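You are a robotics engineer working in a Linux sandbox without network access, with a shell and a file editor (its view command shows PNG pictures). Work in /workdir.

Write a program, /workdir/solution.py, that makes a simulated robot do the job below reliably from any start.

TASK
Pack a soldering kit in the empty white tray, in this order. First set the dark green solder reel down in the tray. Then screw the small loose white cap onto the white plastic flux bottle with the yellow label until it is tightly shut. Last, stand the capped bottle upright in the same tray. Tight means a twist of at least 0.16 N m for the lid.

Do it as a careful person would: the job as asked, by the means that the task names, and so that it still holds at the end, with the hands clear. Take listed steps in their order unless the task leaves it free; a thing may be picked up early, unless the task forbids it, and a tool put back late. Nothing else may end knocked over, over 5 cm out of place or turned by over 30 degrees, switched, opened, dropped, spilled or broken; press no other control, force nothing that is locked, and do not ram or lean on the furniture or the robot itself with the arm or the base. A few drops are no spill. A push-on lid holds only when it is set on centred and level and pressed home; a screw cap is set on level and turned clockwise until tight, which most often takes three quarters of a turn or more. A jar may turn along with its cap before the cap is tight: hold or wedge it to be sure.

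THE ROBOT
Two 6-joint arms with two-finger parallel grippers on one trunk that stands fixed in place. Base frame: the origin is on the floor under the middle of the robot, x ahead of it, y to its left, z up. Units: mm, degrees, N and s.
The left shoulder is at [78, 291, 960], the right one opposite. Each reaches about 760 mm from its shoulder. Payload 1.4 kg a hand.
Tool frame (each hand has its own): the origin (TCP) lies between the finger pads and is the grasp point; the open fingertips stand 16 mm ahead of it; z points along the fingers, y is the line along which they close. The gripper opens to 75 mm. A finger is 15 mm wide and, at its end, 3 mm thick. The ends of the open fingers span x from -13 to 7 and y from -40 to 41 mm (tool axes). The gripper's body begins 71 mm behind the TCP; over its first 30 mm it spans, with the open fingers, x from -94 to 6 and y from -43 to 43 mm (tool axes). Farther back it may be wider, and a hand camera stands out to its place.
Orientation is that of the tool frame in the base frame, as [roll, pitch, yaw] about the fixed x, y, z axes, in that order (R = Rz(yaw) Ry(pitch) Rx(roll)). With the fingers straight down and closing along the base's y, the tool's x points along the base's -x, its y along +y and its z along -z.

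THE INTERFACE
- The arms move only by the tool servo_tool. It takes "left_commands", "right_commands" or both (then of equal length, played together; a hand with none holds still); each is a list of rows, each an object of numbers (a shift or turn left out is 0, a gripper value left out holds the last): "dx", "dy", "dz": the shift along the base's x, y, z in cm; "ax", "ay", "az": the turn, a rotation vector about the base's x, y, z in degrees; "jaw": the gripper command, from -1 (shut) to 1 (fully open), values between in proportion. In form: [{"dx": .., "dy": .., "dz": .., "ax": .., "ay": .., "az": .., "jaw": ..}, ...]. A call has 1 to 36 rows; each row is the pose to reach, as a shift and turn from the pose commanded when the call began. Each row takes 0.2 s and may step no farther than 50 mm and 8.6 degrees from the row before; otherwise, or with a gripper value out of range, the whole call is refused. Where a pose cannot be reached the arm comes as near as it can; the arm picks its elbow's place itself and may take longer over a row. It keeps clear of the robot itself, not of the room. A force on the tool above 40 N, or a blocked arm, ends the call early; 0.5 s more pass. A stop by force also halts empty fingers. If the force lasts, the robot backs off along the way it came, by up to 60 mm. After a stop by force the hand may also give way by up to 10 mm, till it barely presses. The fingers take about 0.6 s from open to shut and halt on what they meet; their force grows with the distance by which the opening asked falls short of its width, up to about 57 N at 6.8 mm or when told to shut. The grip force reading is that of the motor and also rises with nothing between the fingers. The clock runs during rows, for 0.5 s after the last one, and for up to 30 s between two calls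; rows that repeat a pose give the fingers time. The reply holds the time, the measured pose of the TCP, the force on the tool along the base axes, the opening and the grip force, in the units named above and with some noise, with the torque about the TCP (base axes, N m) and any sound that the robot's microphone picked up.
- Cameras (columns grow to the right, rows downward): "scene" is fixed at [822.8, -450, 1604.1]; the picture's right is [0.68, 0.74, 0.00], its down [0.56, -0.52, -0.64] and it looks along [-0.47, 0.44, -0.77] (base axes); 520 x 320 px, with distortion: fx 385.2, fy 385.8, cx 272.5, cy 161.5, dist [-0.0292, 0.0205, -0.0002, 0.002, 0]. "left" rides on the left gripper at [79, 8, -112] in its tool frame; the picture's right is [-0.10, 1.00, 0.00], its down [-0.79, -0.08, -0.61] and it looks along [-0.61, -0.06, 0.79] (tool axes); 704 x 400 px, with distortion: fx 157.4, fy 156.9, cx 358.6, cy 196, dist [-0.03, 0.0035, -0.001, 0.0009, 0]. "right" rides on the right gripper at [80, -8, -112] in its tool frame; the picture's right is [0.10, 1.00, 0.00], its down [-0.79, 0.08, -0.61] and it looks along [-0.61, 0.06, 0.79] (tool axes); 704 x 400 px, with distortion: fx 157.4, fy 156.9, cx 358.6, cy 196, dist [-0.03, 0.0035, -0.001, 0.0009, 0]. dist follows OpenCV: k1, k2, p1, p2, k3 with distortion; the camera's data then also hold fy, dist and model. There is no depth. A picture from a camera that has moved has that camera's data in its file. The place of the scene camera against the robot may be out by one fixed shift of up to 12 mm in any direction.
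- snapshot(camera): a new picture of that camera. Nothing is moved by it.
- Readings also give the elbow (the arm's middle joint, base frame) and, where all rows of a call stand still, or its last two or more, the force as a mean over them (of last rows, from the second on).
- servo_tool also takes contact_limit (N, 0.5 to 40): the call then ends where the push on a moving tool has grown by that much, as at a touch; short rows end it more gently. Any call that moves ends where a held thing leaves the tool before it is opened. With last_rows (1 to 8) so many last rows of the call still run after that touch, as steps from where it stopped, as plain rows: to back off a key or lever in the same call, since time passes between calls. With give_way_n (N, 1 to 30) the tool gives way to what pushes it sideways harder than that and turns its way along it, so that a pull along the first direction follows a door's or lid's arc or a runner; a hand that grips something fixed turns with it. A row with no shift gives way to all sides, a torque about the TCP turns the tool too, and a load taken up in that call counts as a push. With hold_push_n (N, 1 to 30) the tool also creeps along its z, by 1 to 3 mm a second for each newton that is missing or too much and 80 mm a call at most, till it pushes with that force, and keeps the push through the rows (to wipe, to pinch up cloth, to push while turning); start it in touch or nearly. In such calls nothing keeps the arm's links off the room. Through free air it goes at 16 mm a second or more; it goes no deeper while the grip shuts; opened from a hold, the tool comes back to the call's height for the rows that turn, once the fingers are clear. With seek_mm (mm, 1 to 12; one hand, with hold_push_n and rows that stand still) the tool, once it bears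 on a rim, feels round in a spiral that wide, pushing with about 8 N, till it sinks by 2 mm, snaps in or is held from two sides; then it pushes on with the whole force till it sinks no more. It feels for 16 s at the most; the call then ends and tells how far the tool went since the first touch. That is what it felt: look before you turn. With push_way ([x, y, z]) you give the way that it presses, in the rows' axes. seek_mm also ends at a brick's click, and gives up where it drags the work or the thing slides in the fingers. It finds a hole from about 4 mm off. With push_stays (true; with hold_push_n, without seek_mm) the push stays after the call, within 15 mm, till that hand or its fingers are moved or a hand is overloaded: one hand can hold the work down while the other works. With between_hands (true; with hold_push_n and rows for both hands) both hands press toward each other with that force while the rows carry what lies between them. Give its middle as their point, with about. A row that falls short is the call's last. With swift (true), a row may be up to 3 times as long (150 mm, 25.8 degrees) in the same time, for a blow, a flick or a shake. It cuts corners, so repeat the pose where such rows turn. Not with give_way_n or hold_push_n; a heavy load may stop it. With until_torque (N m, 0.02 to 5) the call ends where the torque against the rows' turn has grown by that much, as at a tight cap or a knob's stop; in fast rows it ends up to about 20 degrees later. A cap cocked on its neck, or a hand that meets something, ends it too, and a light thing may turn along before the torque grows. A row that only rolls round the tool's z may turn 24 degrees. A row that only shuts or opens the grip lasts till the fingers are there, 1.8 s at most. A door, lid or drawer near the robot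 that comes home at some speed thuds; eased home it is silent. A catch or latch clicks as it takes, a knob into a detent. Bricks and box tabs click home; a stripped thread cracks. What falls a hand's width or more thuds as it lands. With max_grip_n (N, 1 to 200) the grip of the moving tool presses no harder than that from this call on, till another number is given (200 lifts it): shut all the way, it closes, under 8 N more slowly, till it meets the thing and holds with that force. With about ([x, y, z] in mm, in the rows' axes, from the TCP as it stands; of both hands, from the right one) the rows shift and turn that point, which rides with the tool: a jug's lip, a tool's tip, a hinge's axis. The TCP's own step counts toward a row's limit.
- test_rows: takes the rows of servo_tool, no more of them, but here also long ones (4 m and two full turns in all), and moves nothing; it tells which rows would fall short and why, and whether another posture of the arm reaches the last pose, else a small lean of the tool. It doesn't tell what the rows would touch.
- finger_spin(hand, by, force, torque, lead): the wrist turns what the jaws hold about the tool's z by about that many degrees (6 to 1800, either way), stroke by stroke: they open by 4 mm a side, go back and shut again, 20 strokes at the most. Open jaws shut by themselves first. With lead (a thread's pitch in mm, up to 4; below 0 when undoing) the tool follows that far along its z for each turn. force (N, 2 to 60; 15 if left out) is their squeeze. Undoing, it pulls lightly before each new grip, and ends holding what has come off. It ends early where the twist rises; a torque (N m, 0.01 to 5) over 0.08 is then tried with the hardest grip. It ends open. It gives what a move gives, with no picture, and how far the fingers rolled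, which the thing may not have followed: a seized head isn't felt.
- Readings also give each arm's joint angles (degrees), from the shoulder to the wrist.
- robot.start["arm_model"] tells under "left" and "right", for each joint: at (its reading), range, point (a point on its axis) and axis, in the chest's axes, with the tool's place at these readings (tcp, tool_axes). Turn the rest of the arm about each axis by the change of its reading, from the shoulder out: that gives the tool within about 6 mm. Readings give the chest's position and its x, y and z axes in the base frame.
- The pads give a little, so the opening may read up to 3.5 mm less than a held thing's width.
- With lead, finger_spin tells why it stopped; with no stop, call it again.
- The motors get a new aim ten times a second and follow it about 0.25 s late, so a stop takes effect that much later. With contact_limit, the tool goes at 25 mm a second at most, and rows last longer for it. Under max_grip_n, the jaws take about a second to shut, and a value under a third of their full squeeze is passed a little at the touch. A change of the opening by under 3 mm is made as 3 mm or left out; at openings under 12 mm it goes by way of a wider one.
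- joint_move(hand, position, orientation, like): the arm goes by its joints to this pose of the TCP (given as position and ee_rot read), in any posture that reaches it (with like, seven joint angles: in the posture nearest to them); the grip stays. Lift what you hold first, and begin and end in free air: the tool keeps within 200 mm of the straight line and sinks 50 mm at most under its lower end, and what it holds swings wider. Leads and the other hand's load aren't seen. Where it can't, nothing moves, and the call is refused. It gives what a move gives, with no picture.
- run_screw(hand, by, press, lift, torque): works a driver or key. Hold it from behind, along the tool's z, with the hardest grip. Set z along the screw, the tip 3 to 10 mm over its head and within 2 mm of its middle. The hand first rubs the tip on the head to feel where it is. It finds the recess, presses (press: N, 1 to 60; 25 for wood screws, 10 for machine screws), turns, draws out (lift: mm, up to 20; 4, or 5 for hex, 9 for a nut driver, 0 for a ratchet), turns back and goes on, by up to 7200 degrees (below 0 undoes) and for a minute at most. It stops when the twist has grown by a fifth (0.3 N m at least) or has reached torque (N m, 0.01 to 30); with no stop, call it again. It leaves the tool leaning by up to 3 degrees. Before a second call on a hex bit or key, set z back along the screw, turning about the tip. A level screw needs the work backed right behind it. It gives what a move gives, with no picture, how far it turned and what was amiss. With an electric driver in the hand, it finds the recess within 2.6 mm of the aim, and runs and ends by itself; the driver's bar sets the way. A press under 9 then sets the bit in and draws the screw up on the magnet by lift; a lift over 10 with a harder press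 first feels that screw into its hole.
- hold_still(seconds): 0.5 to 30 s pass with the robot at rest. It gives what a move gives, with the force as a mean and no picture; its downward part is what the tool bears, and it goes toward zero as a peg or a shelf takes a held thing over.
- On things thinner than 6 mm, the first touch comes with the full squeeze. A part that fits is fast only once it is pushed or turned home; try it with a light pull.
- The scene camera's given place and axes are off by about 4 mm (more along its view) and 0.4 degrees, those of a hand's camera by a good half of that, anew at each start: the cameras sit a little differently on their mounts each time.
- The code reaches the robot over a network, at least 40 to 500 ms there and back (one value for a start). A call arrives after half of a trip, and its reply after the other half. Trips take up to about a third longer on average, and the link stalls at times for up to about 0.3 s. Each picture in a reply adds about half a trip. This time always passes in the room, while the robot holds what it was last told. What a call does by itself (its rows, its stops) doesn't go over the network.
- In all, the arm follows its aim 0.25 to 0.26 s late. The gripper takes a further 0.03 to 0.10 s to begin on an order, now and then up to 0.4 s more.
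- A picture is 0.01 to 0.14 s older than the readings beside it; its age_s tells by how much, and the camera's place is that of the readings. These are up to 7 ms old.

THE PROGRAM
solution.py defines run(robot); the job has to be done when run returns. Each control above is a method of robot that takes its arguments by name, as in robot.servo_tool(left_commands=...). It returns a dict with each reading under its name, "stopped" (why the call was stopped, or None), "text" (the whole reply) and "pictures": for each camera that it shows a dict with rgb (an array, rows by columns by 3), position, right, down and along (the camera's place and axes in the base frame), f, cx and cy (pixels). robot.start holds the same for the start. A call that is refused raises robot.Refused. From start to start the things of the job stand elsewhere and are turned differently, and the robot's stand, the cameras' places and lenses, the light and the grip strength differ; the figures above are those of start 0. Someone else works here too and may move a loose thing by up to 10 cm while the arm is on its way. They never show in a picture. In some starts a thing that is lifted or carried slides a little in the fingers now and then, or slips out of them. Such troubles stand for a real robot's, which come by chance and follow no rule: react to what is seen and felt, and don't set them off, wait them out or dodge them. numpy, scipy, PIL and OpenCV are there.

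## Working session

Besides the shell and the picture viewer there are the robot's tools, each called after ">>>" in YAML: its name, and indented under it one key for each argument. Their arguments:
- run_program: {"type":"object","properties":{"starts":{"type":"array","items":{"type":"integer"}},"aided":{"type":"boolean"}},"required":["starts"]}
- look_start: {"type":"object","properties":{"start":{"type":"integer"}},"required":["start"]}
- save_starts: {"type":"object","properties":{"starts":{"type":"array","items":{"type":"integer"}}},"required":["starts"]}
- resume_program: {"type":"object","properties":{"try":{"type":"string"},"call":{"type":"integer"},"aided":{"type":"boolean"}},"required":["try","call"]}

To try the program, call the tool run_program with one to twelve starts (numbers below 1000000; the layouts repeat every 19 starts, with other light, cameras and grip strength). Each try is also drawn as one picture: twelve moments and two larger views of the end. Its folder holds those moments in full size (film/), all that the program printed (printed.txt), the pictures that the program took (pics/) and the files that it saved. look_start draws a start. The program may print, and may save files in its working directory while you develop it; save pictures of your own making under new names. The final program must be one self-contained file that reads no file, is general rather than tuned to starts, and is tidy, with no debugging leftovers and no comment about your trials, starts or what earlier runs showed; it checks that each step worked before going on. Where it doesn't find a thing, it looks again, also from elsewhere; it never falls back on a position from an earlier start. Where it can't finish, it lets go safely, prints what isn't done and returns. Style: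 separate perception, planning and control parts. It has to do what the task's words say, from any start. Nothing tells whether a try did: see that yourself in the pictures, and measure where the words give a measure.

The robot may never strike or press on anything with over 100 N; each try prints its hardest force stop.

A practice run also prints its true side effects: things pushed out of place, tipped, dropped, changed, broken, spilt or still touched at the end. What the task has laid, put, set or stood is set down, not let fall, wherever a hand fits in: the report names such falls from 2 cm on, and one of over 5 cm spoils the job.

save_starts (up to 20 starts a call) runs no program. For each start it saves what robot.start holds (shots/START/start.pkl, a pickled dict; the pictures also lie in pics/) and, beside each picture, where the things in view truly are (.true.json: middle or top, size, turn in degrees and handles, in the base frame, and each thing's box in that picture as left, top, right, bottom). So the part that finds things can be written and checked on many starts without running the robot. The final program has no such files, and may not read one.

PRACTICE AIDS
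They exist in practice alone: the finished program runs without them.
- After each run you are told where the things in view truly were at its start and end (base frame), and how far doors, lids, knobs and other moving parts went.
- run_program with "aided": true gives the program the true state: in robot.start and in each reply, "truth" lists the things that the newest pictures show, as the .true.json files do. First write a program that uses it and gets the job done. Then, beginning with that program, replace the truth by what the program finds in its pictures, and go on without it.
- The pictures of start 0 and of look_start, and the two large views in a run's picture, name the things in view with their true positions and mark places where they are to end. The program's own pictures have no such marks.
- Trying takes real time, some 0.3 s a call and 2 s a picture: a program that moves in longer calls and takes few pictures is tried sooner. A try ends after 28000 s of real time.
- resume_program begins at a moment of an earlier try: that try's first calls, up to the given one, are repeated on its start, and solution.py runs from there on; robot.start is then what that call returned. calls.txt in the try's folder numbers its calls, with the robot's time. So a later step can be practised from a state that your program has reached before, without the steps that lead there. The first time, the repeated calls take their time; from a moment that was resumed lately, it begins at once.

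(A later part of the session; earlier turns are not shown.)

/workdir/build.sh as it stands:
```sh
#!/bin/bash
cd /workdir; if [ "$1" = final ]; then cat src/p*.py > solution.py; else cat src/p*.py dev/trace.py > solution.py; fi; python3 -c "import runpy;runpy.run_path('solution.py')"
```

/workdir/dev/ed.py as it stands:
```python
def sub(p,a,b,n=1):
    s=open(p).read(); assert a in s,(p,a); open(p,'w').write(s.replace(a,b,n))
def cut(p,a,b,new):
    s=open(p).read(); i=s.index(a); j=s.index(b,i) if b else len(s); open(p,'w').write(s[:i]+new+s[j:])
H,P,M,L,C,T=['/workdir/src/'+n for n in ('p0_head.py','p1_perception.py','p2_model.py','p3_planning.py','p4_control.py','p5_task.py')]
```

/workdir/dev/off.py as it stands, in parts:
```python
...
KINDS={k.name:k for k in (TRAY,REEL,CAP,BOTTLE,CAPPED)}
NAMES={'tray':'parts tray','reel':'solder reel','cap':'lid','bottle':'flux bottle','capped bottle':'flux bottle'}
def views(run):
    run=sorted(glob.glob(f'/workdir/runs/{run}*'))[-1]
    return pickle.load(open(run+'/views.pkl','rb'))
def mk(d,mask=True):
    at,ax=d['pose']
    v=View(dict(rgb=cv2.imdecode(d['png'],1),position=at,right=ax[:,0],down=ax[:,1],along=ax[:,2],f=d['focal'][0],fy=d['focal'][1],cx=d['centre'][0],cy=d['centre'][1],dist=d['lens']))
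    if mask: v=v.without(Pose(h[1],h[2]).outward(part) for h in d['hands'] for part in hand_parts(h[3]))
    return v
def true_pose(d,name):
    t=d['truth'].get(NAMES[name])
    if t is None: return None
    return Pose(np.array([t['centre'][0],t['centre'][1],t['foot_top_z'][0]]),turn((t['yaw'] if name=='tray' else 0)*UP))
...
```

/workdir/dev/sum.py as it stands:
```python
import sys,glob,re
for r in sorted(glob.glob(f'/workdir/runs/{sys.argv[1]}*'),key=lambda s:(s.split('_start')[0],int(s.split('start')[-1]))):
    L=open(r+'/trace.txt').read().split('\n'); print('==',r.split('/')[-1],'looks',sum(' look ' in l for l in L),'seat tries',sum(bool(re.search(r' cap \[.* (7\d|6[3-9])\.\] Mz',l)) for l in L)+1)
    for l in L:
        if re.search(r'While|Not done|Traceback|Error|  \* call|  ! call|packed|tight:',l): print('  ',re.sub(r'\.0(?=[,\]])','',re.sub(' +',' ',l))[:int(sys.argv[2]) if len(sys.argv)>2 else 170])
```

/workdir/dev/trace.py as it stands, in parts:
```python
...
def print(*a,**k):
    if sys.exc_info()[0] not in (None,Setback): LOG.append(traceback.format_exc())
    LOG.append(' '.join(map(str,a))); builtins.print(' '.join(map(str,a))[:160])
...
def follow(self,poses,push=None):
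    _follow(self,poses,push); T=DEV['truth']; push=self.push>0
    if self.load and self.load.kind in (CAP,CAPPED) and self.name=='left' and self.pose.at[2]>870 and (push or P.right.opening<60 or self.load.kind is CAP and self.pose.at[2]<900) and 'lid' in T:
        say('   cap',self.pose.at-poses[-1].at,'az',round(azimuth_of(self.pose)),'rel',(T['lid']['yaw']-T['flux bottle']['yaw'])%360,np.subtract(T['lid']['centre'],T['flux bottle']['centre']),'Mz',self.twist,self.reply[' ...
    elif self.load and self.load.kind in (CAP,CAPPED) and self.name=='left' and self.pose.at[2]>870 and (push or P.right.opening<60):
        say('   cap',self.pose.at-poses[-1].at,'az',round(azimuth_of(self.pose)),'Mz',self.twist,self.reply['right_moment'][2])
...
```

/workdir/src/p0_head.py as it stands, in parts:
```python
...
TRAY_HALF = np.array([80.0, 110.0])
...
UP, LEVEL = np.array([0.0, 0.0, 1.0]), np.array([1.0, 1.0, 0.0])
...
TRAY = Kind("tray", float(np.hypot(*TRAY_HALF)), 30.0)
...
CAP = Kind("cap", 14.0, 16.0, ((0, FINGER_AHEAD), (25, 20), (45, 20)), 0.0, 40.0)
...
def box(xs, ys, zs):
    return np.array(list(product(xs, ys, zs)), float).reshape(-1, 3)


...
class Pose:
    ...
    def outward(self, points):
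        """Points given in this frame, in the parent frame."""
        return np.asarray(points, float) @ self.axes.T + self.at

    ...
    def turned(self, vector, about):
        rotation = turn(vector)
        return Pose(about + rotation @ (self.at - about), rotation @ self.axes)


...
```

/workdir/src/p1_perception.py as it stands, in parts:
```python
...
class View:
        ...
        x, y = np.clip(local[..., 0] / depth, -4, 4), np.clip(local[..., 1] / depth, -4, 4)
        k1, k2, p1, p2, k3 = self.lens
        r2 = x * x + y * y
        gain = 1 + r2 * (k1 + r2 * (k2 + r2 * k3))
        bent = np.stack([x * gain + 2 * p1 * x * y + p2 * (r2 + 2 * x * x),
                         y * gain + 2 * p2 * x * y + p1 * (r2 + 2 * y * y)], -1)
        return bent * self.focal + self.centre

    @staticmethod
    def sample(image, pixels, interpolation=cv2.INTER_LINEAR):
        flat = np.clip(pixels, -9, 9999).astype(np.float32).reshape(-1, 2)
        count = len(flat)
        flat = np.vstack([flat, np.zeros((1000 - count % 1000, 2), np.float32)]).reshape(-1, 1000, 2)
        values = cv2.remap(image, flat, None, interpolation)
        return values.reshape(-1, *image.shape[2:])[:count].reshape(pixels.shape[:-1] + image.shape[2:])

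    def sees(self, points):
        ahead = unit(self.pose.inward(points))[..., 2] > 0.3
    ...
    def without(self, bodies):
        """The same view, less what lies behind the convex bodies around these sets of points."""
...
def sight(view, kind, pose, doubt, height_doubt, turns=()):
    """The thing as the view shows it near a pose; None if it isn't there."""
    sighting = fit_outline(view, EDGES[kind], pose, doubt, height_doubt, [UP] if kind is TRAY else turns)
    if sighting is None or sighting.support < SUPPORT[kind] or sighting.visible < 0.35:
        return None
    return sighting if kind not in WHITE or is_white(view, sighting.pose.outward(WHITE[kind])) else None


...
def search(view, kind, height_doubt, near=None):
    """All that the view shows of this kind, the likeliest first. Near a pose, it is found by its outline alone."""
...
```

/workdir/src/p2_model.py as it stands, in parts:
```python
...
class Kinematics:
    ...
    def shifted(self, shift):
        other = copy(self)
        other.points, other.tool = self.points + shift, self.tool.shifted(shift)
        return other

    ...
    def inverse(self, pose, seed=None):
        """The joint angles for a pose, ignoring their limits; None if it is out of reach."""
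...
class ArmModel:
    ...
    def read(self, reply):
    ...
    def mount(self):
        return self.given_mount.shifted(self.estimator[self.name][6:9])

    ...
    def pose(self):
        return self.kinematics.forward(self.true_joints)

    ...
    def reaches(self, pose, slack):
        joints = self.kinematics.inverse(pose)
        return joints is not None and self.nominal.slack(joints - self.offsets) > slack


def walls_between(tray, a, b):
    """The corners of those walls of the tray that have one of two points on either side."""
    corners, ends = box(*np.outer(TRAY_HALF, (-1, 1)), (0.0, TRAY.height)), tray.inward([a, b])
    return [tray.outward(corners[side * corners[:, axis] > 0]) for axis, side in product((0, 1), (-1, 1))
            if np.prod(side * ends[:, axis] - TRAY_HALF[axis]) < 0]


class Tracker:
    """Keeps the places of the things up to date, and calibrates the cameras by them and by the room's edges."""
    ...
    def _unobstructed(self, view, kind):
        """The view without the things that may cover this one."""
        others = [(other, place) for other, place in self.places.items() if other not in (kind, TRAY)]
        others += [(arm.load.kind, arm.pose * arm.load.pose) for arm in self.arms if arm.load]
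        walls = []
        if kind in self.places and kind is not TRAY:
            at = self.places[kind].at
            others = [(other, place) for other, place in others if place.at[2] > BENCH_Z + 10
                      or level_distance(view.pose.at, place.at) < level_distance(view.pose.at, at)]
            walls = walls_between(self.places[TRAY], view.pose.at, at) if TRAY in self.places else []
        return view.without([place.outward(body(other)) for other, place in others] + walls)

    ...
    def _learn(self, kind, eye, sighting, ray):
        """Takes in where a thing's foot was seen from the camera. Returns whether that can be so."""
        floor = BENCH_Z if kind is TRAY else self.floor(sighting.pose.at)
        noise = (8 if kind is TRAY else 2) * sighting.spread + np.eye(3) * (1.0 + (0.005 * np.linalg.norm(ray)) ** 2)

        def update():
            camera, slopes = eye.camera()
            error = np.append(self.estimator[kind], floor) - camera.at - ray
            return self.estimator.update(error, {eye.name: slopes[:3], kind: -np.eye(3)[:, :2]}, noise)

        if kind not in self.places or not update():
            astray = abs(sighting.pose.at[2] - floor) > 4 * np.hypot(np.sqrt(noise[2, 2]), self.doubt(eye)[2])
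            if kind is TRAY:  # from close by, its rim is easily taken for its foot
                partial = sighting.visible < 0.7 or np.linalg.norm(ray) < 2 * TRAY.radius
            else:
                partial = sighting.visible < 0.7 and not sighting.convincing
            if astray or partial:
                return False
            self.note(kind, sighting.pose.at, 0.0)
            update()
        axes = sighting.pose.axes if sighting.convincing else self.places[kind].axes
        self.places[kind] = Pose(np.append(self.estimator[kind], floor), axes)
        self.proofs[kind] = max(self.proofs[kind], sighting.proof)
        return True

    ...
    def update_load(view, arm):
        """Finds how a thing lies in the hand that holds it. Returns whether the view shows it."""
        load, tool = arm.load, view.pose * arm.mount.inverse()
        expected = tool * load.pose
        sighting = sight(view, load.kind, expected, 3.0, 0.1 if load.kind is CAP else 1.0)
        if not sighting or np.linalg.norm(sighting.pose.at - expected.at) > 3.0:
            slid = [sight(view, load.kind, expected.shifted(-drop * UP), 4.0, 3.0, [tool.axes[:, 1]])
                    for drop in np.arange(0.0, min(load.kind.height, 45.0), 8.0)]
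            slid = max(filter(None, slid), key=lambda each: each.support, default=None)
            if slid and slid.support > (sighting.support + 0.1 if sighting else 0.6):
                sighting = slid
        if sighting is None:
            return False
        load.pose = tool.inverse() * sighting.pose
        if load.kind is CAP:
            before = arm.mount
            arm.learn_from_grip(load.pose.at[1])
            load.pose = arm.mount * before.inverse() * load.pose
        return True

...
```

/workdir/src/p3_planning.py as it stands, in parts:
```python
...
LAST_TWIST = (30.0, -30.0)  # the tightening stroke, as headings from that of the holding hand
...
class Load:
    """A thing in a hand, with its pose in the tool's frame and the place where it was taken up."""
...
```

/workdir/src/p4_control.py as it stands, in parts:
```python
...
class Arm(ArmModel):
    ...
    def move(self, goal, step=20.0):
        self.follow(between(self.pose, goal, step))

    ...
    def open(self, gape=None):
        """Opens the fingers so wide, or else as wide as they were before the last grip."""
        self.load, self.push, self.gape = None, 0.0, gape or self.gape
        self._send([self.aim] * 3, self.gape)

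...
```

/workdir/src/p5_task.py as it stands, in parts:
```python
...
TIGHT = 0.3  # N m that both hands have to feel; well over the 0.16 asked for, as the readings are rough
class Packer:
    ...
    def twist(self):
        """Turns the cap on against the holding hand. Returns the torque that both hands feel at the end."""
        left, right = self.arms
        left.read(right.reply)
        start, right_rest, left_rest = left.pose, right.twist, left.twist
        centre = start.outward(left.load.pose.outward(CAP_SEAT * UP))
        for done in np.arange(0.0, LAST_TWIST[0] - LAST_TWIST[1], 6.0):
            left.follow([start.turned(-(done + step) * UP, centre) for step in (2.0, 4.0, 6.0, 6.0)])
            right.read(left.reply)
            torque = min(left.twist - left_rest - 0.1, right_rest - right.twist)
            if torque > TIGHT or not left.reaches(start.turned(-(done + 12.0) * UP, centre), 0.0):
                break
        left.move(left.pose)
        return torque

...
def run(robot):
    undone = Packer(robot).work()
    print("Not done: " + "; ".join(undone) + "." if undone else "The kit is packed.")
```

```bash
cd /workdir && cat > /tmp/e8.py <<'EOF'
exec(open('/workdir/dev/ed.py').read())
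cut(M,'''    @staticmethod
    def update_load''','''        load.pose = tool.inverse() * sighting.pose''','''    def update_load(self, view, arm):
        """Finds how a thing lies in the hand: as it did, or else slid down, or else tipped too. Returns whether it shows."""
        load, tool = arm.load, view.pose * arm.mount.inverse()
        expected = tool * load.pose
        view = view.without(walls_between(self.places.get(TRAY), view.pose.at, expected.at))
        sighting = sight(view, load.kind, expected, 3.0, 0.1 if load.kind is CAP else 1.0)
        if load.kind is not CAP or not sighting or np.linalg.norm(sighting.pose.at - expected.at) > 3.0:
            for turns in ((), [tool.axes[:, 1]]):
                slid = [sight(view, load.kind, expected.shifted(-drop * UP), 4.0, 3.0, turns)
                        for drop in np.arange(0.0, min(load.kind.height, 45.0), 8.0)]
                slid = max(filter(None, slid), key=lambda each: each.support, default=None)
                if slid and slid.support > max(sighting.support + 0.1 if sighting else 0.0, 0.6):
                    sighting = slid
        if sighting is None:
            return False
''')
sub(M,'''    corners, ends = box(*np.outer(TRAY_HALF''','''    if tray is None:
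        return []
    corners, ends = box(*np.outer(TRAY_HALF''')
sub(M,"walls = walls_between(self.places[TRAY], view.pose.at, at) if TRAY in self.places else []","walls = walls_between(self.places.get(TRAY), view.pose.at, at)")
sub(M,"partial = sighting.visible < 0.7 and not sighting.convincing","partial = (sighting.visible < 0.7 or np.linalg.norm(ray) < 150.0) and not sighting.convincing")
EOF
python3 /tmp/e8.py; cat > /tmp/d10.py <<'EOF'
exec(open('/workdir/dev/off.py').read())
from multiprocessing import Pool
from types import SimpleNamespace as NS
cv2.setNumThreads(1)
def one(run):
    V=pickle.load(open(run+'/views.pkl','rb')); o=[]
    for i,d in enumerate(V):
        h=[h for h in d['hands'] if h[0]==d['cam']]
        if not h or not h[0][4] or h[0][4][0]=='cap': continue
        h=h[0]; kind=KINDS[h[4][0]]; v=mk(d); t=true_pose(d,kind.name); tool=Pose(h[1],h[2]); e=tool*Pose(*h[4][1:])
        if abs(t.at[2]-e.at[2])>40: continue
        arm=NS(load=Load(kind,Pose(*h[4][1:]),None),mount=tool.inverse()*v.pose)
        ok=Tracker.update_load(NS(places={TRAY:Pose(*d['places']['tray'])}),v,arm); p=tool*arm.load.pose
        o.append((run[-11:],i,kind.name[:4],np.r_[p.outward(kind.height/2*UP)-(t.at+kind.height/2*UP),ok,np.degrees(np.arccos(min(1,p.axes[2,2])))-d['truth'][NAMES[kind.name]]['tilt']]))
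    return o
if __name__=='__main__':
    runs=sorted(glob.glob('/workdir/runs/02[78]*')+glob.glob('/workdir/runs/03[01]*'))
    with Pool(2) as p: O=sum(p.map(one,runs),[])
    np.set_printoptions(precision=1)
    for k in ('reel','bott','capp'):
        A=np.array([o[3] for o in O if o[2]==k]); print(k,len(A),'unseen',(A[:,3]==0).sum(),'|e|',np.percentile(np.linalg.norm(A[:,:3],axis=1),[50,90,99,100]),'z',np.percentile(A[:,2],[0,1,10,50,90,99,100]),'tilt',np.percentile(A[:,4],[0,1,50,99,100]))
    for o in O:
        if np.linalg.norm(o[3][:3])>9 or not o[3][3]: print(*o)
EOF
time OMP_NUM_THREADS=1 python3 /tmp/d10.py
```

```text
reel 183 unseen 1 |e| [ 3.9  6.9  9.2 12.7] z [-3.9 -3.7 -2.  -0.4  1.3  3.7  4.1] tilt [-4.8 -3.1  0.2  3.2  3.6]
bott 51 unseen 0 |e| [2.3 3.6 5.  5.2] z [-2.1 -2.1 -1.5 -0.   1.2  2.4  2.9] tilt [-3.6 -2.2  0.2  3.3  3.9]
capp 177 unseen 0 |e| [2.2 4.2 6.2 7.1] z [-1.4 -1.3 -0.6  0.4  1.7  2.6  3.8] tilt [-1.6 -1.4  0.2  4.3  5.8]
028_start20 13 reel [ 8.9 -2.1 -1.8  1.  -0.2]
028_start31 12 reel [ 3.8 -2.6  1.   0.   0.3]
031_start33 12 reel [12.7 -0.5 -0.3  1.   0.1]
031_start49 12 reel [ 8.1 -1.8 -3.8  1.   2.7]
real	1m9.817s
user	2m6.078s
sys	0m1.854s
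```

```bash
cd /workdir && ./build.sh && python3 -c "import ast;ast.parse(open('solution.py').read())"
```

```text
(no output)
```

>>> run_program:
  starts: [49,54,55,56,57,58,59,60,61,62,63,64]
  aided: true

```text
start 49: the program ran to its end; ended at 323 s after 177 calls; force stops 0; side effects: none; picture: runs/032_start49/film.png
truly, at the start (base frame, mm): solder reel middle [560.0, -228.0, 772.0], turned -153.0 degrees; parts tray middle [486.0, -13.0, 765.0], turned -85.0 degrees; flux bottle middle [496.0, 170.0, 814.0], turned 95.0 degrees; lid middle [490.0, 239.0, 758.0], turned -90.0 degrees
truly, at the end (base frame, mm): solder reel middle [436.0, -18.0, 776.0], turned -145.0 degrees; parts tray middle [486.0, -13.0, 765.0], turned -85.0 degrees; flux bottle middle [525.0, 6.0, 818.0], turned -50.0 degrees
truly, parts that move: inspect button slides from 0 (shut) to 3 (open) mm: -0 at the start, -0 to -0 on the way, -0 at the end; tester hood turns from 0 (shut) to 92 (open) degrees: -0 at the start, -0 to -0 on the way, -0 at the end; test button slides from 0 (shut) to 3 (open) mm: -0 at the start, -0 to -0 on the way, -0 at the end; tool drawer slides from 0 (shut) to 380 (open) mm: 0 at the start, 0 to 0 on the way, 0 at the end; spares drawer slides from 0 (shut) to 380 (open) mm: 0 at the start, 0 to 0 on the way, 0 at the end
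The cap is tight: both hands felt at least 0.73 N m.
The kit is packed.

start 54: the program ran to its end; ended at 254 s after 141 calls; force stops 0; side effects: none; picture: runs/032_start54/film.png
truly, at the start (base frame, mm): solder reel middle [407.0, -318.0, 772.0], turned 102.0 degrees; parts tray middle [512.0, -88.0, 765.0], turned 176.0 degrees; flux bottle middle [415.0, 81.0, 814.0], turned -135.0 degrees; lid middle [456.0, 220.0, 758.0], turned -90.0 degrees; calibration plate middle [681.0, 45.0, 757.0], turned -86.0 degrees
truly, at the end (base frame, mm): solder reel middle [512.0, -138.0, 776.0], turned 164.0 degrees; parts tray middle [512.0, -88.0, 765.0], turned 176.0 degrees; flux bottle middle [500.0, -45.0, 818.0], turned -148.0 degrees; lid middle [500.0, -45.0, 877.0], turned 51.0 degrees
truly, parts that move: inspect button slides from 0 (shut) to 3 (open) mm: -0 at the start, -0 to -0 on the way, -0 at the end; read code button slides from 0 (shut) to 3 (open) mm: -0 at the start, -0 to -0 on the way, -0 at the end; tester hood turns from 0 (shut) to 92 (open) degrees: -0 at the start, -0 to -0 on the way, -0 at the end; test button slides from 0 (shut) to 3 (open) mm: -0 at the start, -0 to -0 on the way, -0 at the end; tool drawer slides from 0 (shut) to 380 (open) mm: 0 at the start, 0 to 0 on the way, 0 at the end; spares drawer slides from 0 (shut) to 380 (open) mm: 0 at the start, 0 to 0 on the way, 0 at the end; calibrate button slides from 0 (shut) to 3 (open) mm: -0 at the start, -0 to -0 on the way, -0 at the end; stock cupboard door turns from 0 (shut) to 110 (open) degrees: 0 at the start, 0 to 0 on the way, 0 at the end
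The cap is tight: both hands felt at least 0.53 N m.
The kit is packed.

start 55: the program ran to its end; ended at 271 s after 163 calls; force stops 0; side effects: none; picture: runs/032_start55/film.png
truly, at the start (base frame, mm): solder reel middle [558.0, -274.0, 772.0], turned -151.0 degrees; parts tray middle [517.0, -125.0, 765.0], turned -97.0 degrees; flux bottle middle [548.0, 192.0, 814.0], turned -65.0 degrees; lid middle [472.0, 220.0, 758.0], turned -90.0 degrees
truly, at the end (base frame, mm): solder reel middle [564.0, -125.0, 776.0], turned -154.0 degrees; parts tray middle [517.0, -125.0, 765.0], turned -97.0 degrees; flux bottle middle [473.0, -134.0, 818.0], turned -104.0 degrees; lid middle [473.0, -134.0, 877.0], turned -16.0 degrees
truly, parts that move: tester hood turns from 0 (shut) to 92 (open) degrees: -0 at the start, -0 to -0 on the way, -0 at the end; tool drawer slides from 0 (shut) to 380 (open) mm: 0 at the start, 0 to 0 on the way, 0 at the end; test button slides from 0 (shut) to 3 (open) mm: -0 at the start, -0 to -0 on the way, -0 at the end; spares drawer slides from 0 (shut) to 380 (open) mm: 0 at the start, 0 to 0 on the way, 0 at the end; inspect button slides from 0 (shut) to 3 (open) mm: -0 at the start, -0 to -0 on the way, -0 at the end; read code button slides from 0 (shut) to 3 (open) mm: -0 at the start, -0 to -0 on the way, -0 at the end; calibrate button slides from 0 (shut) to 3 (open) mm: -0 at the start, -0 to -0 on the way, -0 at the end; stock cupboard door turns from 0 (shut) to 110 (open) degrees: 0 at the start, 0 to 0 on the way, 0 at the end
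The cap is tight: both hands felt at least 0.32 N m.
The kit is packed.

start 56: the program ran to its end; ended at 296 s after 172 calls; force stops 0; side effects: none; picture: runs/032_start56/film.png
truly, at the start (base frame, mm): solder reel middle [542.0, -199.0, 772.0], turned 134.0 degrees; parts tray middle [499.0, -60.0, 765.0], turned -90.0 degrees; flux bottle middle [472.0, 140.0, 814.0], turned -119.0 degrees; lid middle [469.0, 270.0, 758.0], turned -90.0 degrees
truly, at the end (base frame, mm): solder reel middle [550.0, -62.0, 776.0], turned 148.0 degrees; parts tray middle [499.0, -60.0, 765.0], turned -90.0 degrees; flux bottle middle [458.0, -76.0, 818.0], turned -150.0 degrees; lid middle [458.0, -76.0, 877.0], turned 18.0 degrees
truly, parts that move: tester hood turns from 0 (shut) to 92 (open) degrees: -0 at the start, -0 to -0 on the way, -0 at the end; tool drawer slides from 0 (shut) to 380 (open) mm: 0 at the start, 0 to 0 on the way, 0 at the end; test button slides from 0 (shut) to 3 (open) mm: -0 at the start, -0 to -0 on the way, -0 at the end; spares drawer slides from 0 (shut) to 380 (open) mm: 0 at the start, 0 to 0 on the way, 0 at the end; inspect button slides from 0 (shut) to 3 (open) mm: -0 at the start, -0 to -0 on the way, -0 at the end; read code button slides from 0 (shut) to 3 (open) mm: -0 at the start, -0 to -0 on the way, -0 at the end; stock cupboard door turns from 0 (shut) to 110 (open) degrees: 0 at the start, 0 to 0 on the way, 0 at the end
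The cap is tight: both hands felt at least 0.33 N m.
The kit is packed.

start 57: the program ran to its end; ended at 238 s after 137 calls; force stops 0; side effects: none; picture: runs/032_start57/film.png
truly, at the start (base frame, mm): solder reel middle [483.0, -223.0, 772.0], turned 173.0 degrees; parts tray middle [512.0, -75.0, 765.0], turned 81.0 degrees; flux bottle middle [423.0, 121.0, 814.0], turned -31.0 degrees; lid middle [432.0, 270.0, 758.0], turned -90.0 degrees; calibration plate middle [657.0, 95.0, 757.0], turned -86.0 degrees
truly, at the end (base frame, mm): solder reel middle [554.0, -81.0, 776.0], turned -153.0 degrees; parts tray middle [512.0, -75.0, 765.0], turned 81.0 degrees; flux bottle middle [461.0, -69.0, 818.0], turned -55.0 degrees; lid middle [461.0, -69.0, 877.0], turned 39.0 degrees
truly, parts that move: inspect button slides from 0 (shut) to 3 (open) mm: -0 at the start, -0 to -0 on the way, -0 at the end; tester hood turns from 0 (shut) to 92 (open) degrees: -0 at the start, -0 to -0 on the way, -0 at the end; test button slides from 0 (shut) to 3 (open) mm: -0 at the start, -0 to -0 on the way, -0 at the end; tool drawer slides from 0 (shut) to 380 (open) mm: 0 at the start, 0 to 0 on the way, 0 at the end; spares drawer slides from 0 (shut) to 380 (open) mm: 0 at the start, 0 to 0 on the way, 0 at the end; read code button slides from 0 (shut) to 3 (open) mm: -0 at the start, -0 to -0 on the way, -0 at the end; stock cupboard door turns from 0 (shut) to 110 (open) degrees: 0 at the start, 0 to 0 on the way, 0 at the end
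The cap is tight: both hands felt at least 0.46 N m.
The kit is packed.

start 58: the program ran to its end; ended at 264 s after 151 calls; force stops 0; side effects: none; picture: runs/032_start58/film.png
truly, at the start (base frame, mm): solder reel middle [414.0, -371.0, 772.0], turned -179.0 degrees; parts tray middle [503.0, -118.0, 765.0], turned 131.0 degrees; flux bottle middle [400.0, 160.0, 814.0], turned 100.0 degrees; lid middle [490.0, 172.0, 758.0], turned -90.0 degrees
truly, at the end (base frame, mm): solder reel middle [462.0, -153.0, 776.0], turned -148.0 degrees; parts tray middle [503.0, -118.0, 765.0], turned 131.0 degrees; flux bottle middle [533.0, -92.0, 818.0], turned 74.0 degrees; lid middle [533.0, -92.0, 877.0], turned 73.0 degrees
truly, parts that move: inspect button slides from 0 (shut) to 3 (open) mm: -0 at the start, -0 to -0 on the way, -0 at the end; read code button slides from 0 (shut) to 3 (open) mm: -0 at the start, -0 to -0 on the way, -0 at the end; tester hood turns from 0 (shut) to 92 (open) degrees: -0 at the start, -0 to -0 on the way, -0 at the end; test button slides from 0 (shut) to 3 (open) mm: -0 at the start, -0 to -0 on the way, -0 at the end; tool drawer slides from 0 (shut) to 380 (open) mm: 0 at the start, 0 to 0 on the way, 0 at the end; spares drawer slides from 0 (shut) to 380 (open) mm: 0 at the start, 0 to 0 on the way, 0 at the end
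The cap is tight: both hands felt at least 0.36 N m.
The kit is packed.

start 59: the program ran to its end; ended at 264 s after 137 calls; force stops 0; side effects: none; picture: runs/032_start59/film.png
truly, at the start (base frame, mm): solder reel middle [503.0, -334.0, 772.0], turned -51.0 degrees; parts tray middle [509.0, -69.0, 765.0], turned -87.0 degrees; flux bottle middle [491.0, 200.0, 814.0], turned 155.0 degrees; lid middle [468.0, 270.0, 758.0], turned -90.0 degrees
truly, at the end (base frame, mm): solder reel middle [459.0, -71.0, 776.0], turned -41.0 degrees; parts tray middle [509.0, -69.0, 765.0], turned -87.0 degrees; flux bottle middle [548.0, -53.0, 818.0], turned 124.0 degrees; lid middle [548.0, -53.0, 877.0], turned -15.0 degrees
truly, parts that move: tester hood turns from 0 (shut) to 92 (open) degrees: -0 at the start, -0 to -0 on the way, -0 at the end; test button slides from 0 (shut) to 3 (open) mm: -0 at the start, -0 to -0 on the way, -0 at the end; tool drawer slides from 0 (shut) to 380 (open) mm: 0 at the start, 0 to 0 on the way, 0 at the end; spares drawer slides from 0 (shut) to 380 (open) mm: 0 at the start, 0 to 0 on the way, 0 at the end; inspect button slides from 0 (shut) to 3 (open) mm: -0 at the start, -0 to -0 on the way, -0 at the end; read code button slides from 0 (shut) to 3 (open) mm: -0 at the start, -0 to -0 on the way, -0 at the end; stock cupboard door turns from 0 (shut) to 110 (open) degrees: 0 at the start, 0 to 0 on the way, 0 at the end
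The cap is tight: both hands felt at least 0.42 N m.
The kit is packed.

start 60: the program ran to its end; ended at 282 s after 161 calls; force stops 0; side effects: none; picture: runs/032_start60/film.png
truly, at the start (base frame, mm): solder reel middle [508.0, -288.0, 772.0], turned -156.0 degrees; parts tray middle [549.0, -96.0, 765.0], turned 161.0 degrees; flux bottle middle [500.0, 151.0, 814.0], turned -88.0 degrees; lid middle [432.0, 270.0, 758.0], turned -90.0 degrees; calibration plate middle [657.0, 95.0, 757.0], turned -86.0 degrees; power board middle [707.0, 232.0, 781.0], turned -90.0 degrees; power board middle [707.0, 305.0, 781.0], turned -92.0 degrees; tester hood middle [723.0, -215.0, 837.0], turned to -0.0 degrees (shut 0.0, open 92.0)
truly, at the end (base frame, mm): solder reel middle [529.0, -143.0, 776.0], turned -138.0 degrees; parts tray middle [549.0, -96.0, 765.0], turned 161.0 degrees; flux bottle middle [552.0, -56.0, 818.0], turned -132.0 degrees; lid middle [552.0, -56.0, 877.0], turned 8.0 degrees
truly, parts that move: tester hood turns from 0 (shut) to 92 (open) degrees: -0 at the start, -0 to -0 on the way, -0 at the end; inspect button slides from 0 (shut) to 3 (open) mm: -0 at the start, -0 to -0 on the way, -0 at the end; test button slides from 0 (shut) to 3 (open) mm: -0 at the start, -0 to -0 on the way, -0 at the end; tool drawer slides from 0 (shut) to 380 (open) mm: 0 at the start, 0 to 0 on the way, 0 at the end; spares drawer slides from 0 (shut) to 380 (open) mm: 0 at the start, 0 to 0 on the way, 0 at the end; read code button slides from 0 (shut) to 3 (open) mm: -0 at the start, -0 to -0 on the way, -0 at the end; stock cupboard door turns from 0 (shut) to 110 (open) degrees: 0 at the start, 0 to 0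 on the way, 0 at the end
The cap is tight: both hands felt at least 0.56 N m.
The kit is packed.

start 61: the program ran to its end; ended at 294 s after 172 calls; force stops 0; side effects: none; picture: runs/032_start61/film.png
truly, at the start (base frame, mm): solder reel middle [535.0, -391.0, 772.0], turned 174.0 degrees; parts tray middle [546.0, -30.0, 765.0], turned -13.0 degrees; flux bottle middle [474.0, 150.0, 814.0], turned -133.0 degrees; lid middle [540.0, 239.0, 758.0], turned -90.0 degrees
truly, at the end (base frame, mm): solder reel middle [536.0, -80.0, 776.0], turned -105.0 degrees; parts tray middle [546.0, -30.0, 765.0], turned -13.0 degrees; flux bottle middle [541.0, 13.0, 818.0], turned -172.0 degrees
truly, parts that move: tester hood turns from 0 (shut) to 92 (open) degrees: -0 at the start, -0 to -0 on the way, -0 at the end; test button slides from 0 (shut) to 3 (open) mm: -0 at the start, -0 to -0 on the way, -0 at the end; tool drawer slides from 0 (shut) to 380 (open) mm: 0 at the start, 0 to 0 on the way, 0 at the end; belt speed dial turns from -90 (shut) to 90 (open) degrees: 0 at the start, 0 to 0 on the way, 0 at the end; spares drawer slides from 0 (shut) to 380 (open) mm: 0 at the start, 0 to 0 on the way, 0 at the end
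While trying to set the reel down in the tray: the right arm was stopped: stopped in row 3 (right hand): the held thing left the tool; the commanded pose is now
The cap is tight: both hands felt at least 0.34 N m.
The kit is packed.

start 62: the program ran to its end; ended at 243 s after 146 calls; force stops 0; side effects: none; picture: runs/032_start62/film.png
truly, at the start (base frame, mm): solder reel middle [534.0, -414.0, 772.0], turned -112.0 degrees; parts tray middle [462.0, -157.0, 765.0], turned 0.0 degrees; flux bottle middle [423.0, 74.0, 814.0], turned 72.0 degrees; lid middle [418.0, 170.0, 758.0], turned -90.0 degrees
truly, at the end (base frame, mm): solder reel middle [455.0, -205.0, 776.0], turned -86.0 degrees; parts tray middle [462.0, -157.0, 765.0], turned 0.0 degrees; flux bottle middle [476.0, -118.0, 818.0], turned 30.0 degrees; lid middle [476.0, -118.0, 877.0], turned -29.0 degrees
truly, parts that move: inspect button slides from 0 (shut) to 3 (open) mm: -0 at the start, -0 to -0 on the way, -0 at the end; read code button slides from 0 (shut) to 3 (open) mm: -0 at the start, -0 to -0 on the way, -0 at the end; calibrate button slides from 0 (shut) to 3 (open) mm: -0 at the start, -0 to -0 on the way, -0 at the end; tester hood turns from 0 (shut) to 92 (open) degrees: -0 at the start, -0 to -0 on the way, -0 at the end; tool drawer slides from 0 (shut) to 380 (open) mm: 0 at the start, 0 to 0 on the way, 0 at the end; test button slides from 0 (shut) to 3 (open) mm: -0 at the start, -0 to -0 on the way, -0 at the end; spares drawer slides from 0 (shut) to 380 (open) mm: 0 at the start, 0 to 0 on the way, 0 at the end; stock cupboard door turns from 0 (shut) to 110 (open) degrees: 0 at the start, 0 to 0 on the way, 0 at the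 end
The cap is tight: both hands felt at least 0.39 N m.
The kit is packed.

start 63: the program ran to its end; ended at 238 s after 148 calls; force stops 0; side effects: none; picture: runs/032_start63/film.png
truly, at the start (base frame, mm): solder reel middle [587.0, -333.0, 772.0], turned 163.0 degrees; parts tray middle [521.0, -128.0, 765.0], turned 8.0 degrees; flux bottle middle [486.0, 188.0, 814.0], turned -115.0 degrees; lid middle [501.0, 270.0, 758.0], turned -90.0 degrees
truly, at the end (base frame, mm): solder reel middle [524.0, -172.0, 776.0], turned 142.0 degrees; parts tray middle [521.0, -128.0, 765.0], turned 8.0 degrees; flux bottle middle [516.0, -81.0, 818.0], turned -147.0 degrees; lid middle [516.0, -81.0, 877.0], turned 2.0 degrees
truly, parts that move: tester hood turns from 0 (shut) to 92 (open) degrees: -0 at the start, -0 to -0 on the way, -0 at the end; test button slides from 0 (shut) to 3 (open) mm: -0 at the start, -0 to -0 on the way, -0 at the end; tool drawer slides from 0 (shut) to 380 (open) mm: 0 at the start, 0 to 0 on the way, 0 at the end; spares drawer slides from 0 (shut) to 380 (open) mm: 0 at the start, 0 to 0 on the way, 0 at the end; stock cupboard door turns from 0 (shut) to 110 (open) degrees: 0 at the start, 0 to 0 on the way, 0 at the end; calibrate button slides from 0 (shut) to 3 (open) mm: -0 at the start, -0 to -0 on the way, -0 at the end; inspect button slides from 0 (shut) to 3 (open) mm: -0 at the start, -0 to -0 on the way, -0 at the end
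The cap is tight: both hands felt at least 0.56 N m.
The kit is packed.

start 64: the program ran to its end; ended at 371 s after 206 calls; force stops 0; side effects: none; picture: runs/032_start64/film.png
truly, at the start (base frame, mm): solder reel middle [359.0, -295.0, 772.0], turned 176.0 degrees; parts tray middle [394.0, -55.0, 765.0], turned 0.0 degrees; flux bottle middle [488.0, 184.0, 814.0], turned -68.0 degrees; lid middle [416.0, 220.0, 758.0], turned -90.0 degrees; calibration plate middle [641.0, 45.0, 757.0], turned -86.0 degrees; power board middle [691.0, 182.0, 781.0], turned -90.0 degrees
truly, at the end (base frame, mm): solder reel middle [390.0, -103.0, 776.0], turned -114.0 degrees; parts tray middle [394.0, -55.0, 765.0], turned 0.0 degrees; flux bottle middle [409.0, -17.0, 818.0], turned 117.0 degrees; lid middle [409.0, -17.0, 877.0], turned -152.0 degrees; test button middle [655.0, -410.0, 794.0], slid to -0.0 (shut 0.0, open 3.0); tester hood middle [673.0, -265.0, 837.0], turned to -0.0 degrees (shut 0.0, open 92.0); inspect button middle [672.0, 440.0, 808.0], slid to -0.0 (shut 0.0, open 3.0)
truly, parts that move: inspect button slides from 0 (shut) to 3 (open) mm: -0 at the start, -0 to -0 on the way, -0 at the end; read code button slides from 0 (shut) to 3 (open) mm: -0 at the start, -0 to -0 on the way, -0 at the end; calibrate button slides from 0 (shut) to 3 (open) mm: -0 at the start, -0 to -0 on the way, -0 at the end; tester hood turns from 0 (shut) to 92 (open) degrees: -0 at the start, -0 to -0 on the way, -0 at the end; test button slides from 0 (shut) to 3 (open) mm: -0 at the start, -0 to -0 on the way, -0 at the end; tool drawer slides from 0 (shut) to 380 (open) mm: 0 at the start, 0 to 0 on the way, 0 at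 the end; spares drawer slides from 0 (shut) to 380 (open) mm: 0 at the start, 0 to 0 on the way, 0 at the end; stock cupboard door turns from 0 (shut) to 110 (open) degrees: 0 at the start, 0 to 0 on the way, 0 at the end
The cap is tight: both hands felt at least 0.30 N m.
The kit is packed.
```

```bash
cd /workdir && cat > dev/tight.py <<'EOF'
import sys,glob,re
for a in sys.argv[1:]:
  for r in sorted(glob.glob(f'/workdir/runs/{a}*')):
    tot=0; last=None; o=[]; on=False; tw=False; dabs=0
    for l in open(r+'/trace.txt'):
        if ' miss ' in l: dabs+=1
        if ' screw ' in l: on=True; o.append('S'); tw=False
        if ' twist ' in l: tw=True; o.append('|')
        if 'withdraw' in l: tw=False
        m=re.search(r' rel (\S+) .* Mz (\S+) (\S+)',l)
        if m and on:
            v=float(m[1])
            if last is not None: tot+=(last-v+90)%360-90
            last=v
            if tw: o.append(f'{tot:.0f}:{float(m[2])*100:.0f}/{-float(m[3])*100:.0f}')
        m=re.search(r'at least (\S+)',l)
        if m: o.append('= '+m[1])
    print(r[-11:].replace('_start',':'),'dabs',dabs,f'tot {tot:.0f}',' '.join(o))
EOF
python3 dev/tight.py 031 032;  python3 dev/sum.py 032 130 | grep -v "While\|packed\|tight\|==" | head -40
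```

```text
031:33 dabs 1 tot 270 S S | 237:8/-0 243:9/-0 249:14/6 255:23/13 260:25/16 266:33/15 270:38/30 271:76/59 270:13/24 = 0.65
031:36 dabs 2 tot 270 S S | 242:6/8 248:11/11 253:19/12 259:24/16 264:29/19 269:32/22 270:60/47 271:15/23 = 0.39
031:37 dabs 0 tot 268 S S | 240:6/-2 246:11/8 251:15/5 256:24/9 262:26/19 267:32/18 270:65/48 269:7/16 = 0.48
031:45 dabs 1 tot 270 S S | 240:5/2 246:10/4 252:15/8 257:25/15 263:30/17 269:36/22 270:64/50 271:7/18 = 0.51
031:46 dabs 0 tot 270 S S | 240:8/-0 246:14/7 251:19/4 257:29/17 262:29/18 268:33/21 270:67/53 270:19/20 = 0.57
031:47 dabs 0 tot 269 S S | 240:8/2 245:13/7 251:18/10 257:26/11 262:26/17 268:32/22 271:74/51 270:20/25 = 0.51
031:48 dabs 2 tot 270 S S | 238:3/2 245:8/4 250:16/10 256:22/13 261:29/14 267:33/19 271:41/35 271:10/14 = 0.33
031:49 dabs 0 tot 271 S S | 241:7/2 246:15/6 252:19/7 258:24/10 258:-2/2 S S S S S S S S S | 262:26/14 267:34/19 271:53/39 271:8/14 = 0.36
031:50 dabs 1 tot 270 S S | 239:8/-4 245:18/6 250:19/7 256:22/13 261:30/21 266:31/19 271:54/43 270:10/19 = 0.45
031:51 dabs 0 tot 270 S S | 240:7/7 245:14/10 251:17/11 256:26/12 261:35/19 267:31/18 266:9/10 S | 270:31/23 270:57/45 270:12/16 = 0.42
031:52 dabs 1 tot 270 S S | 239:8/-2 244:12/3 250:18/6 256:25/12 261:30/19 266:32/21 270:56/50 270:14/22 = 0.49
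031:53 dabs 1 tot 270 S S | 240:3/7 245:13/1 251:16/7 257:26/15 262:29/20 267:35/20 271:52/40 271:10/15 = 0.41
032:49 dabs 1 tot 270 S S | 240:6/6 245:11/-1 251:20/4 256:23/7 256:9/5 S | 260:27/14 265:37/25 271:36/34 272:88/75 271:20/29 = 0.73
032:54 dabs 0 tot 270 S S | 241:7/-7 247:17/3 252:16/13 257:27/15 263:32/22 268:31/23 270:65/51 270:9/16 = 0.53
032:55 dabs 0 tot 270 S S | 240:6/2 246:12/-0 252:20/8 257:21/13 263:31/17 269:31/21 270:50/39 270:5/15 = 0.32
032:56 dabs 1 tot 269 S S | 239:7/5 245:8/1 250:18/6 255:19/5 260:24/19 266:29/22 270:46/43 270:14/16 = 0.33
032:57 dabs 0 tot 269 S S | 239:9/-4 245:12/2 250:16/5 256:27/6 261:29/15 267:31/19 270:57/41 269:7/20 = 0.46
032:58 dabs 1 tot 270 S S | 238:9/-1 244:10/-2 249:15/7 255:23/10 261:27/17 265:30/19 270:47/31 270:11/13 = 0.36
032:59 dabs 0 tot 270 S S | 240:7/-0 246:16/12 250:14/9 256:21/13 262:31/18 267:36/22 271:56/41 270:13/20 = 0.42
032:60 dabs 1 tot 270 S S | 241:9/-3 246:10/-1 252:16/8 257:24/16 263:32/19 268:38/24 270:68/56 269:21/23 = 0.56
032:61 dabs 1 tot 270 S S | 239:6/2 245:13/7 250:16/9 256:23/15 261:28/15 266:33/16 271:57/41 270:10/16 = 0.34
032:62 dabs 1 tot 269 S S | 238:6/1 244:12/1 250:16/7 255:23/10 260:28/15 265:32/21 269:50/34 270:10/16 = 0.39
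032:63 dabs 1 tot 269 S S | 240:7/-7 245:14/-2 251:15/5 257:25/15 262:30/17 267:36/17 270:71/60 270:22/26 = 0.56
032:64 dabs 1 tot 270 S S | 239:10/3 245:8/4 250:18/9 256:19/8 256:6/12 S | 260:30/17 266:32/24 270:43/34 270:7/13 = 0.30
    143.8 * call 79 lid [496, 167, 874] tilt 0 yaw 47.0
    239.8 * call 139 lid [444, 170, 873] tilt 0 yaw 43.0
    25.9 * call 14 solder reel [500, -393, 772] tilt 0 yaw -179.0
    62.1 * call 36 solder reel [459, -71, 776] tilt 0 yaw -41.0
    201.6 * call 104 flux bottle [494, 202, 814] tilt 0 yaw 147.0
    201.6 * call 104 lid [494, 202, 873] tilt 0 yaw 8.0
    92.7 * call 61 flux bottle [480, 172, 814] tilt 0 yaw -87.0
    135.5 * call 86 flux bottle [476, 171, 814] tilt 0 yaw -87.0
    268.7 * call 155 flux bottle [552, -56, 818] tilt 0 yaw -132.0
    268.7 * call 155 lid [552, -56, 877] tilt 0 yaw 8.0
    46.5 ! call 29 ['stopped in row 3 (right hand): the held thing left the tool; the commanded pose is now the measured one']
    145.2 * call 88 lid [427, 71, 874] tilt 1 yaw 43.0
    182.3 * call 113 lid [489, 188, 873] tilt 0 yaw 28.0
    228.4 * call 143 lid [516, -81, 877] tilt 0 yaw 2.0
```

```bash
cd /workdir && cat > /tmp/e9.py <<'EOF'
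exec(open('/workdir/dev/ed.py').read())
cut(T,'''        for done in np.arange(0.0, LAST_TWIST[0]''','''        left.move(left.pose)''','''        done = torque = 0.0
        while torque <= TIGHT and done < LAST_TWIST[0] - LAST_TWIST[1]:
            step = 6.0 if torque < TIGHT / 2 else 3.0
            poses = [start.turned(-(done + share * step) * UP, centre) for share in (1 / 3, 2 / 3, 1, 1)]
            if done and not left.reaches(poses[-1], 0.0):
                break
            left.follow(poses)
            right.read(left.reply)
            done, torque = done + step, min(left.twist - left_rest - 0.1, right_rest - right.twist)
''')
EOF
python3 /tmp/e9.py; ./build.sh
```

```text
(no output)
```

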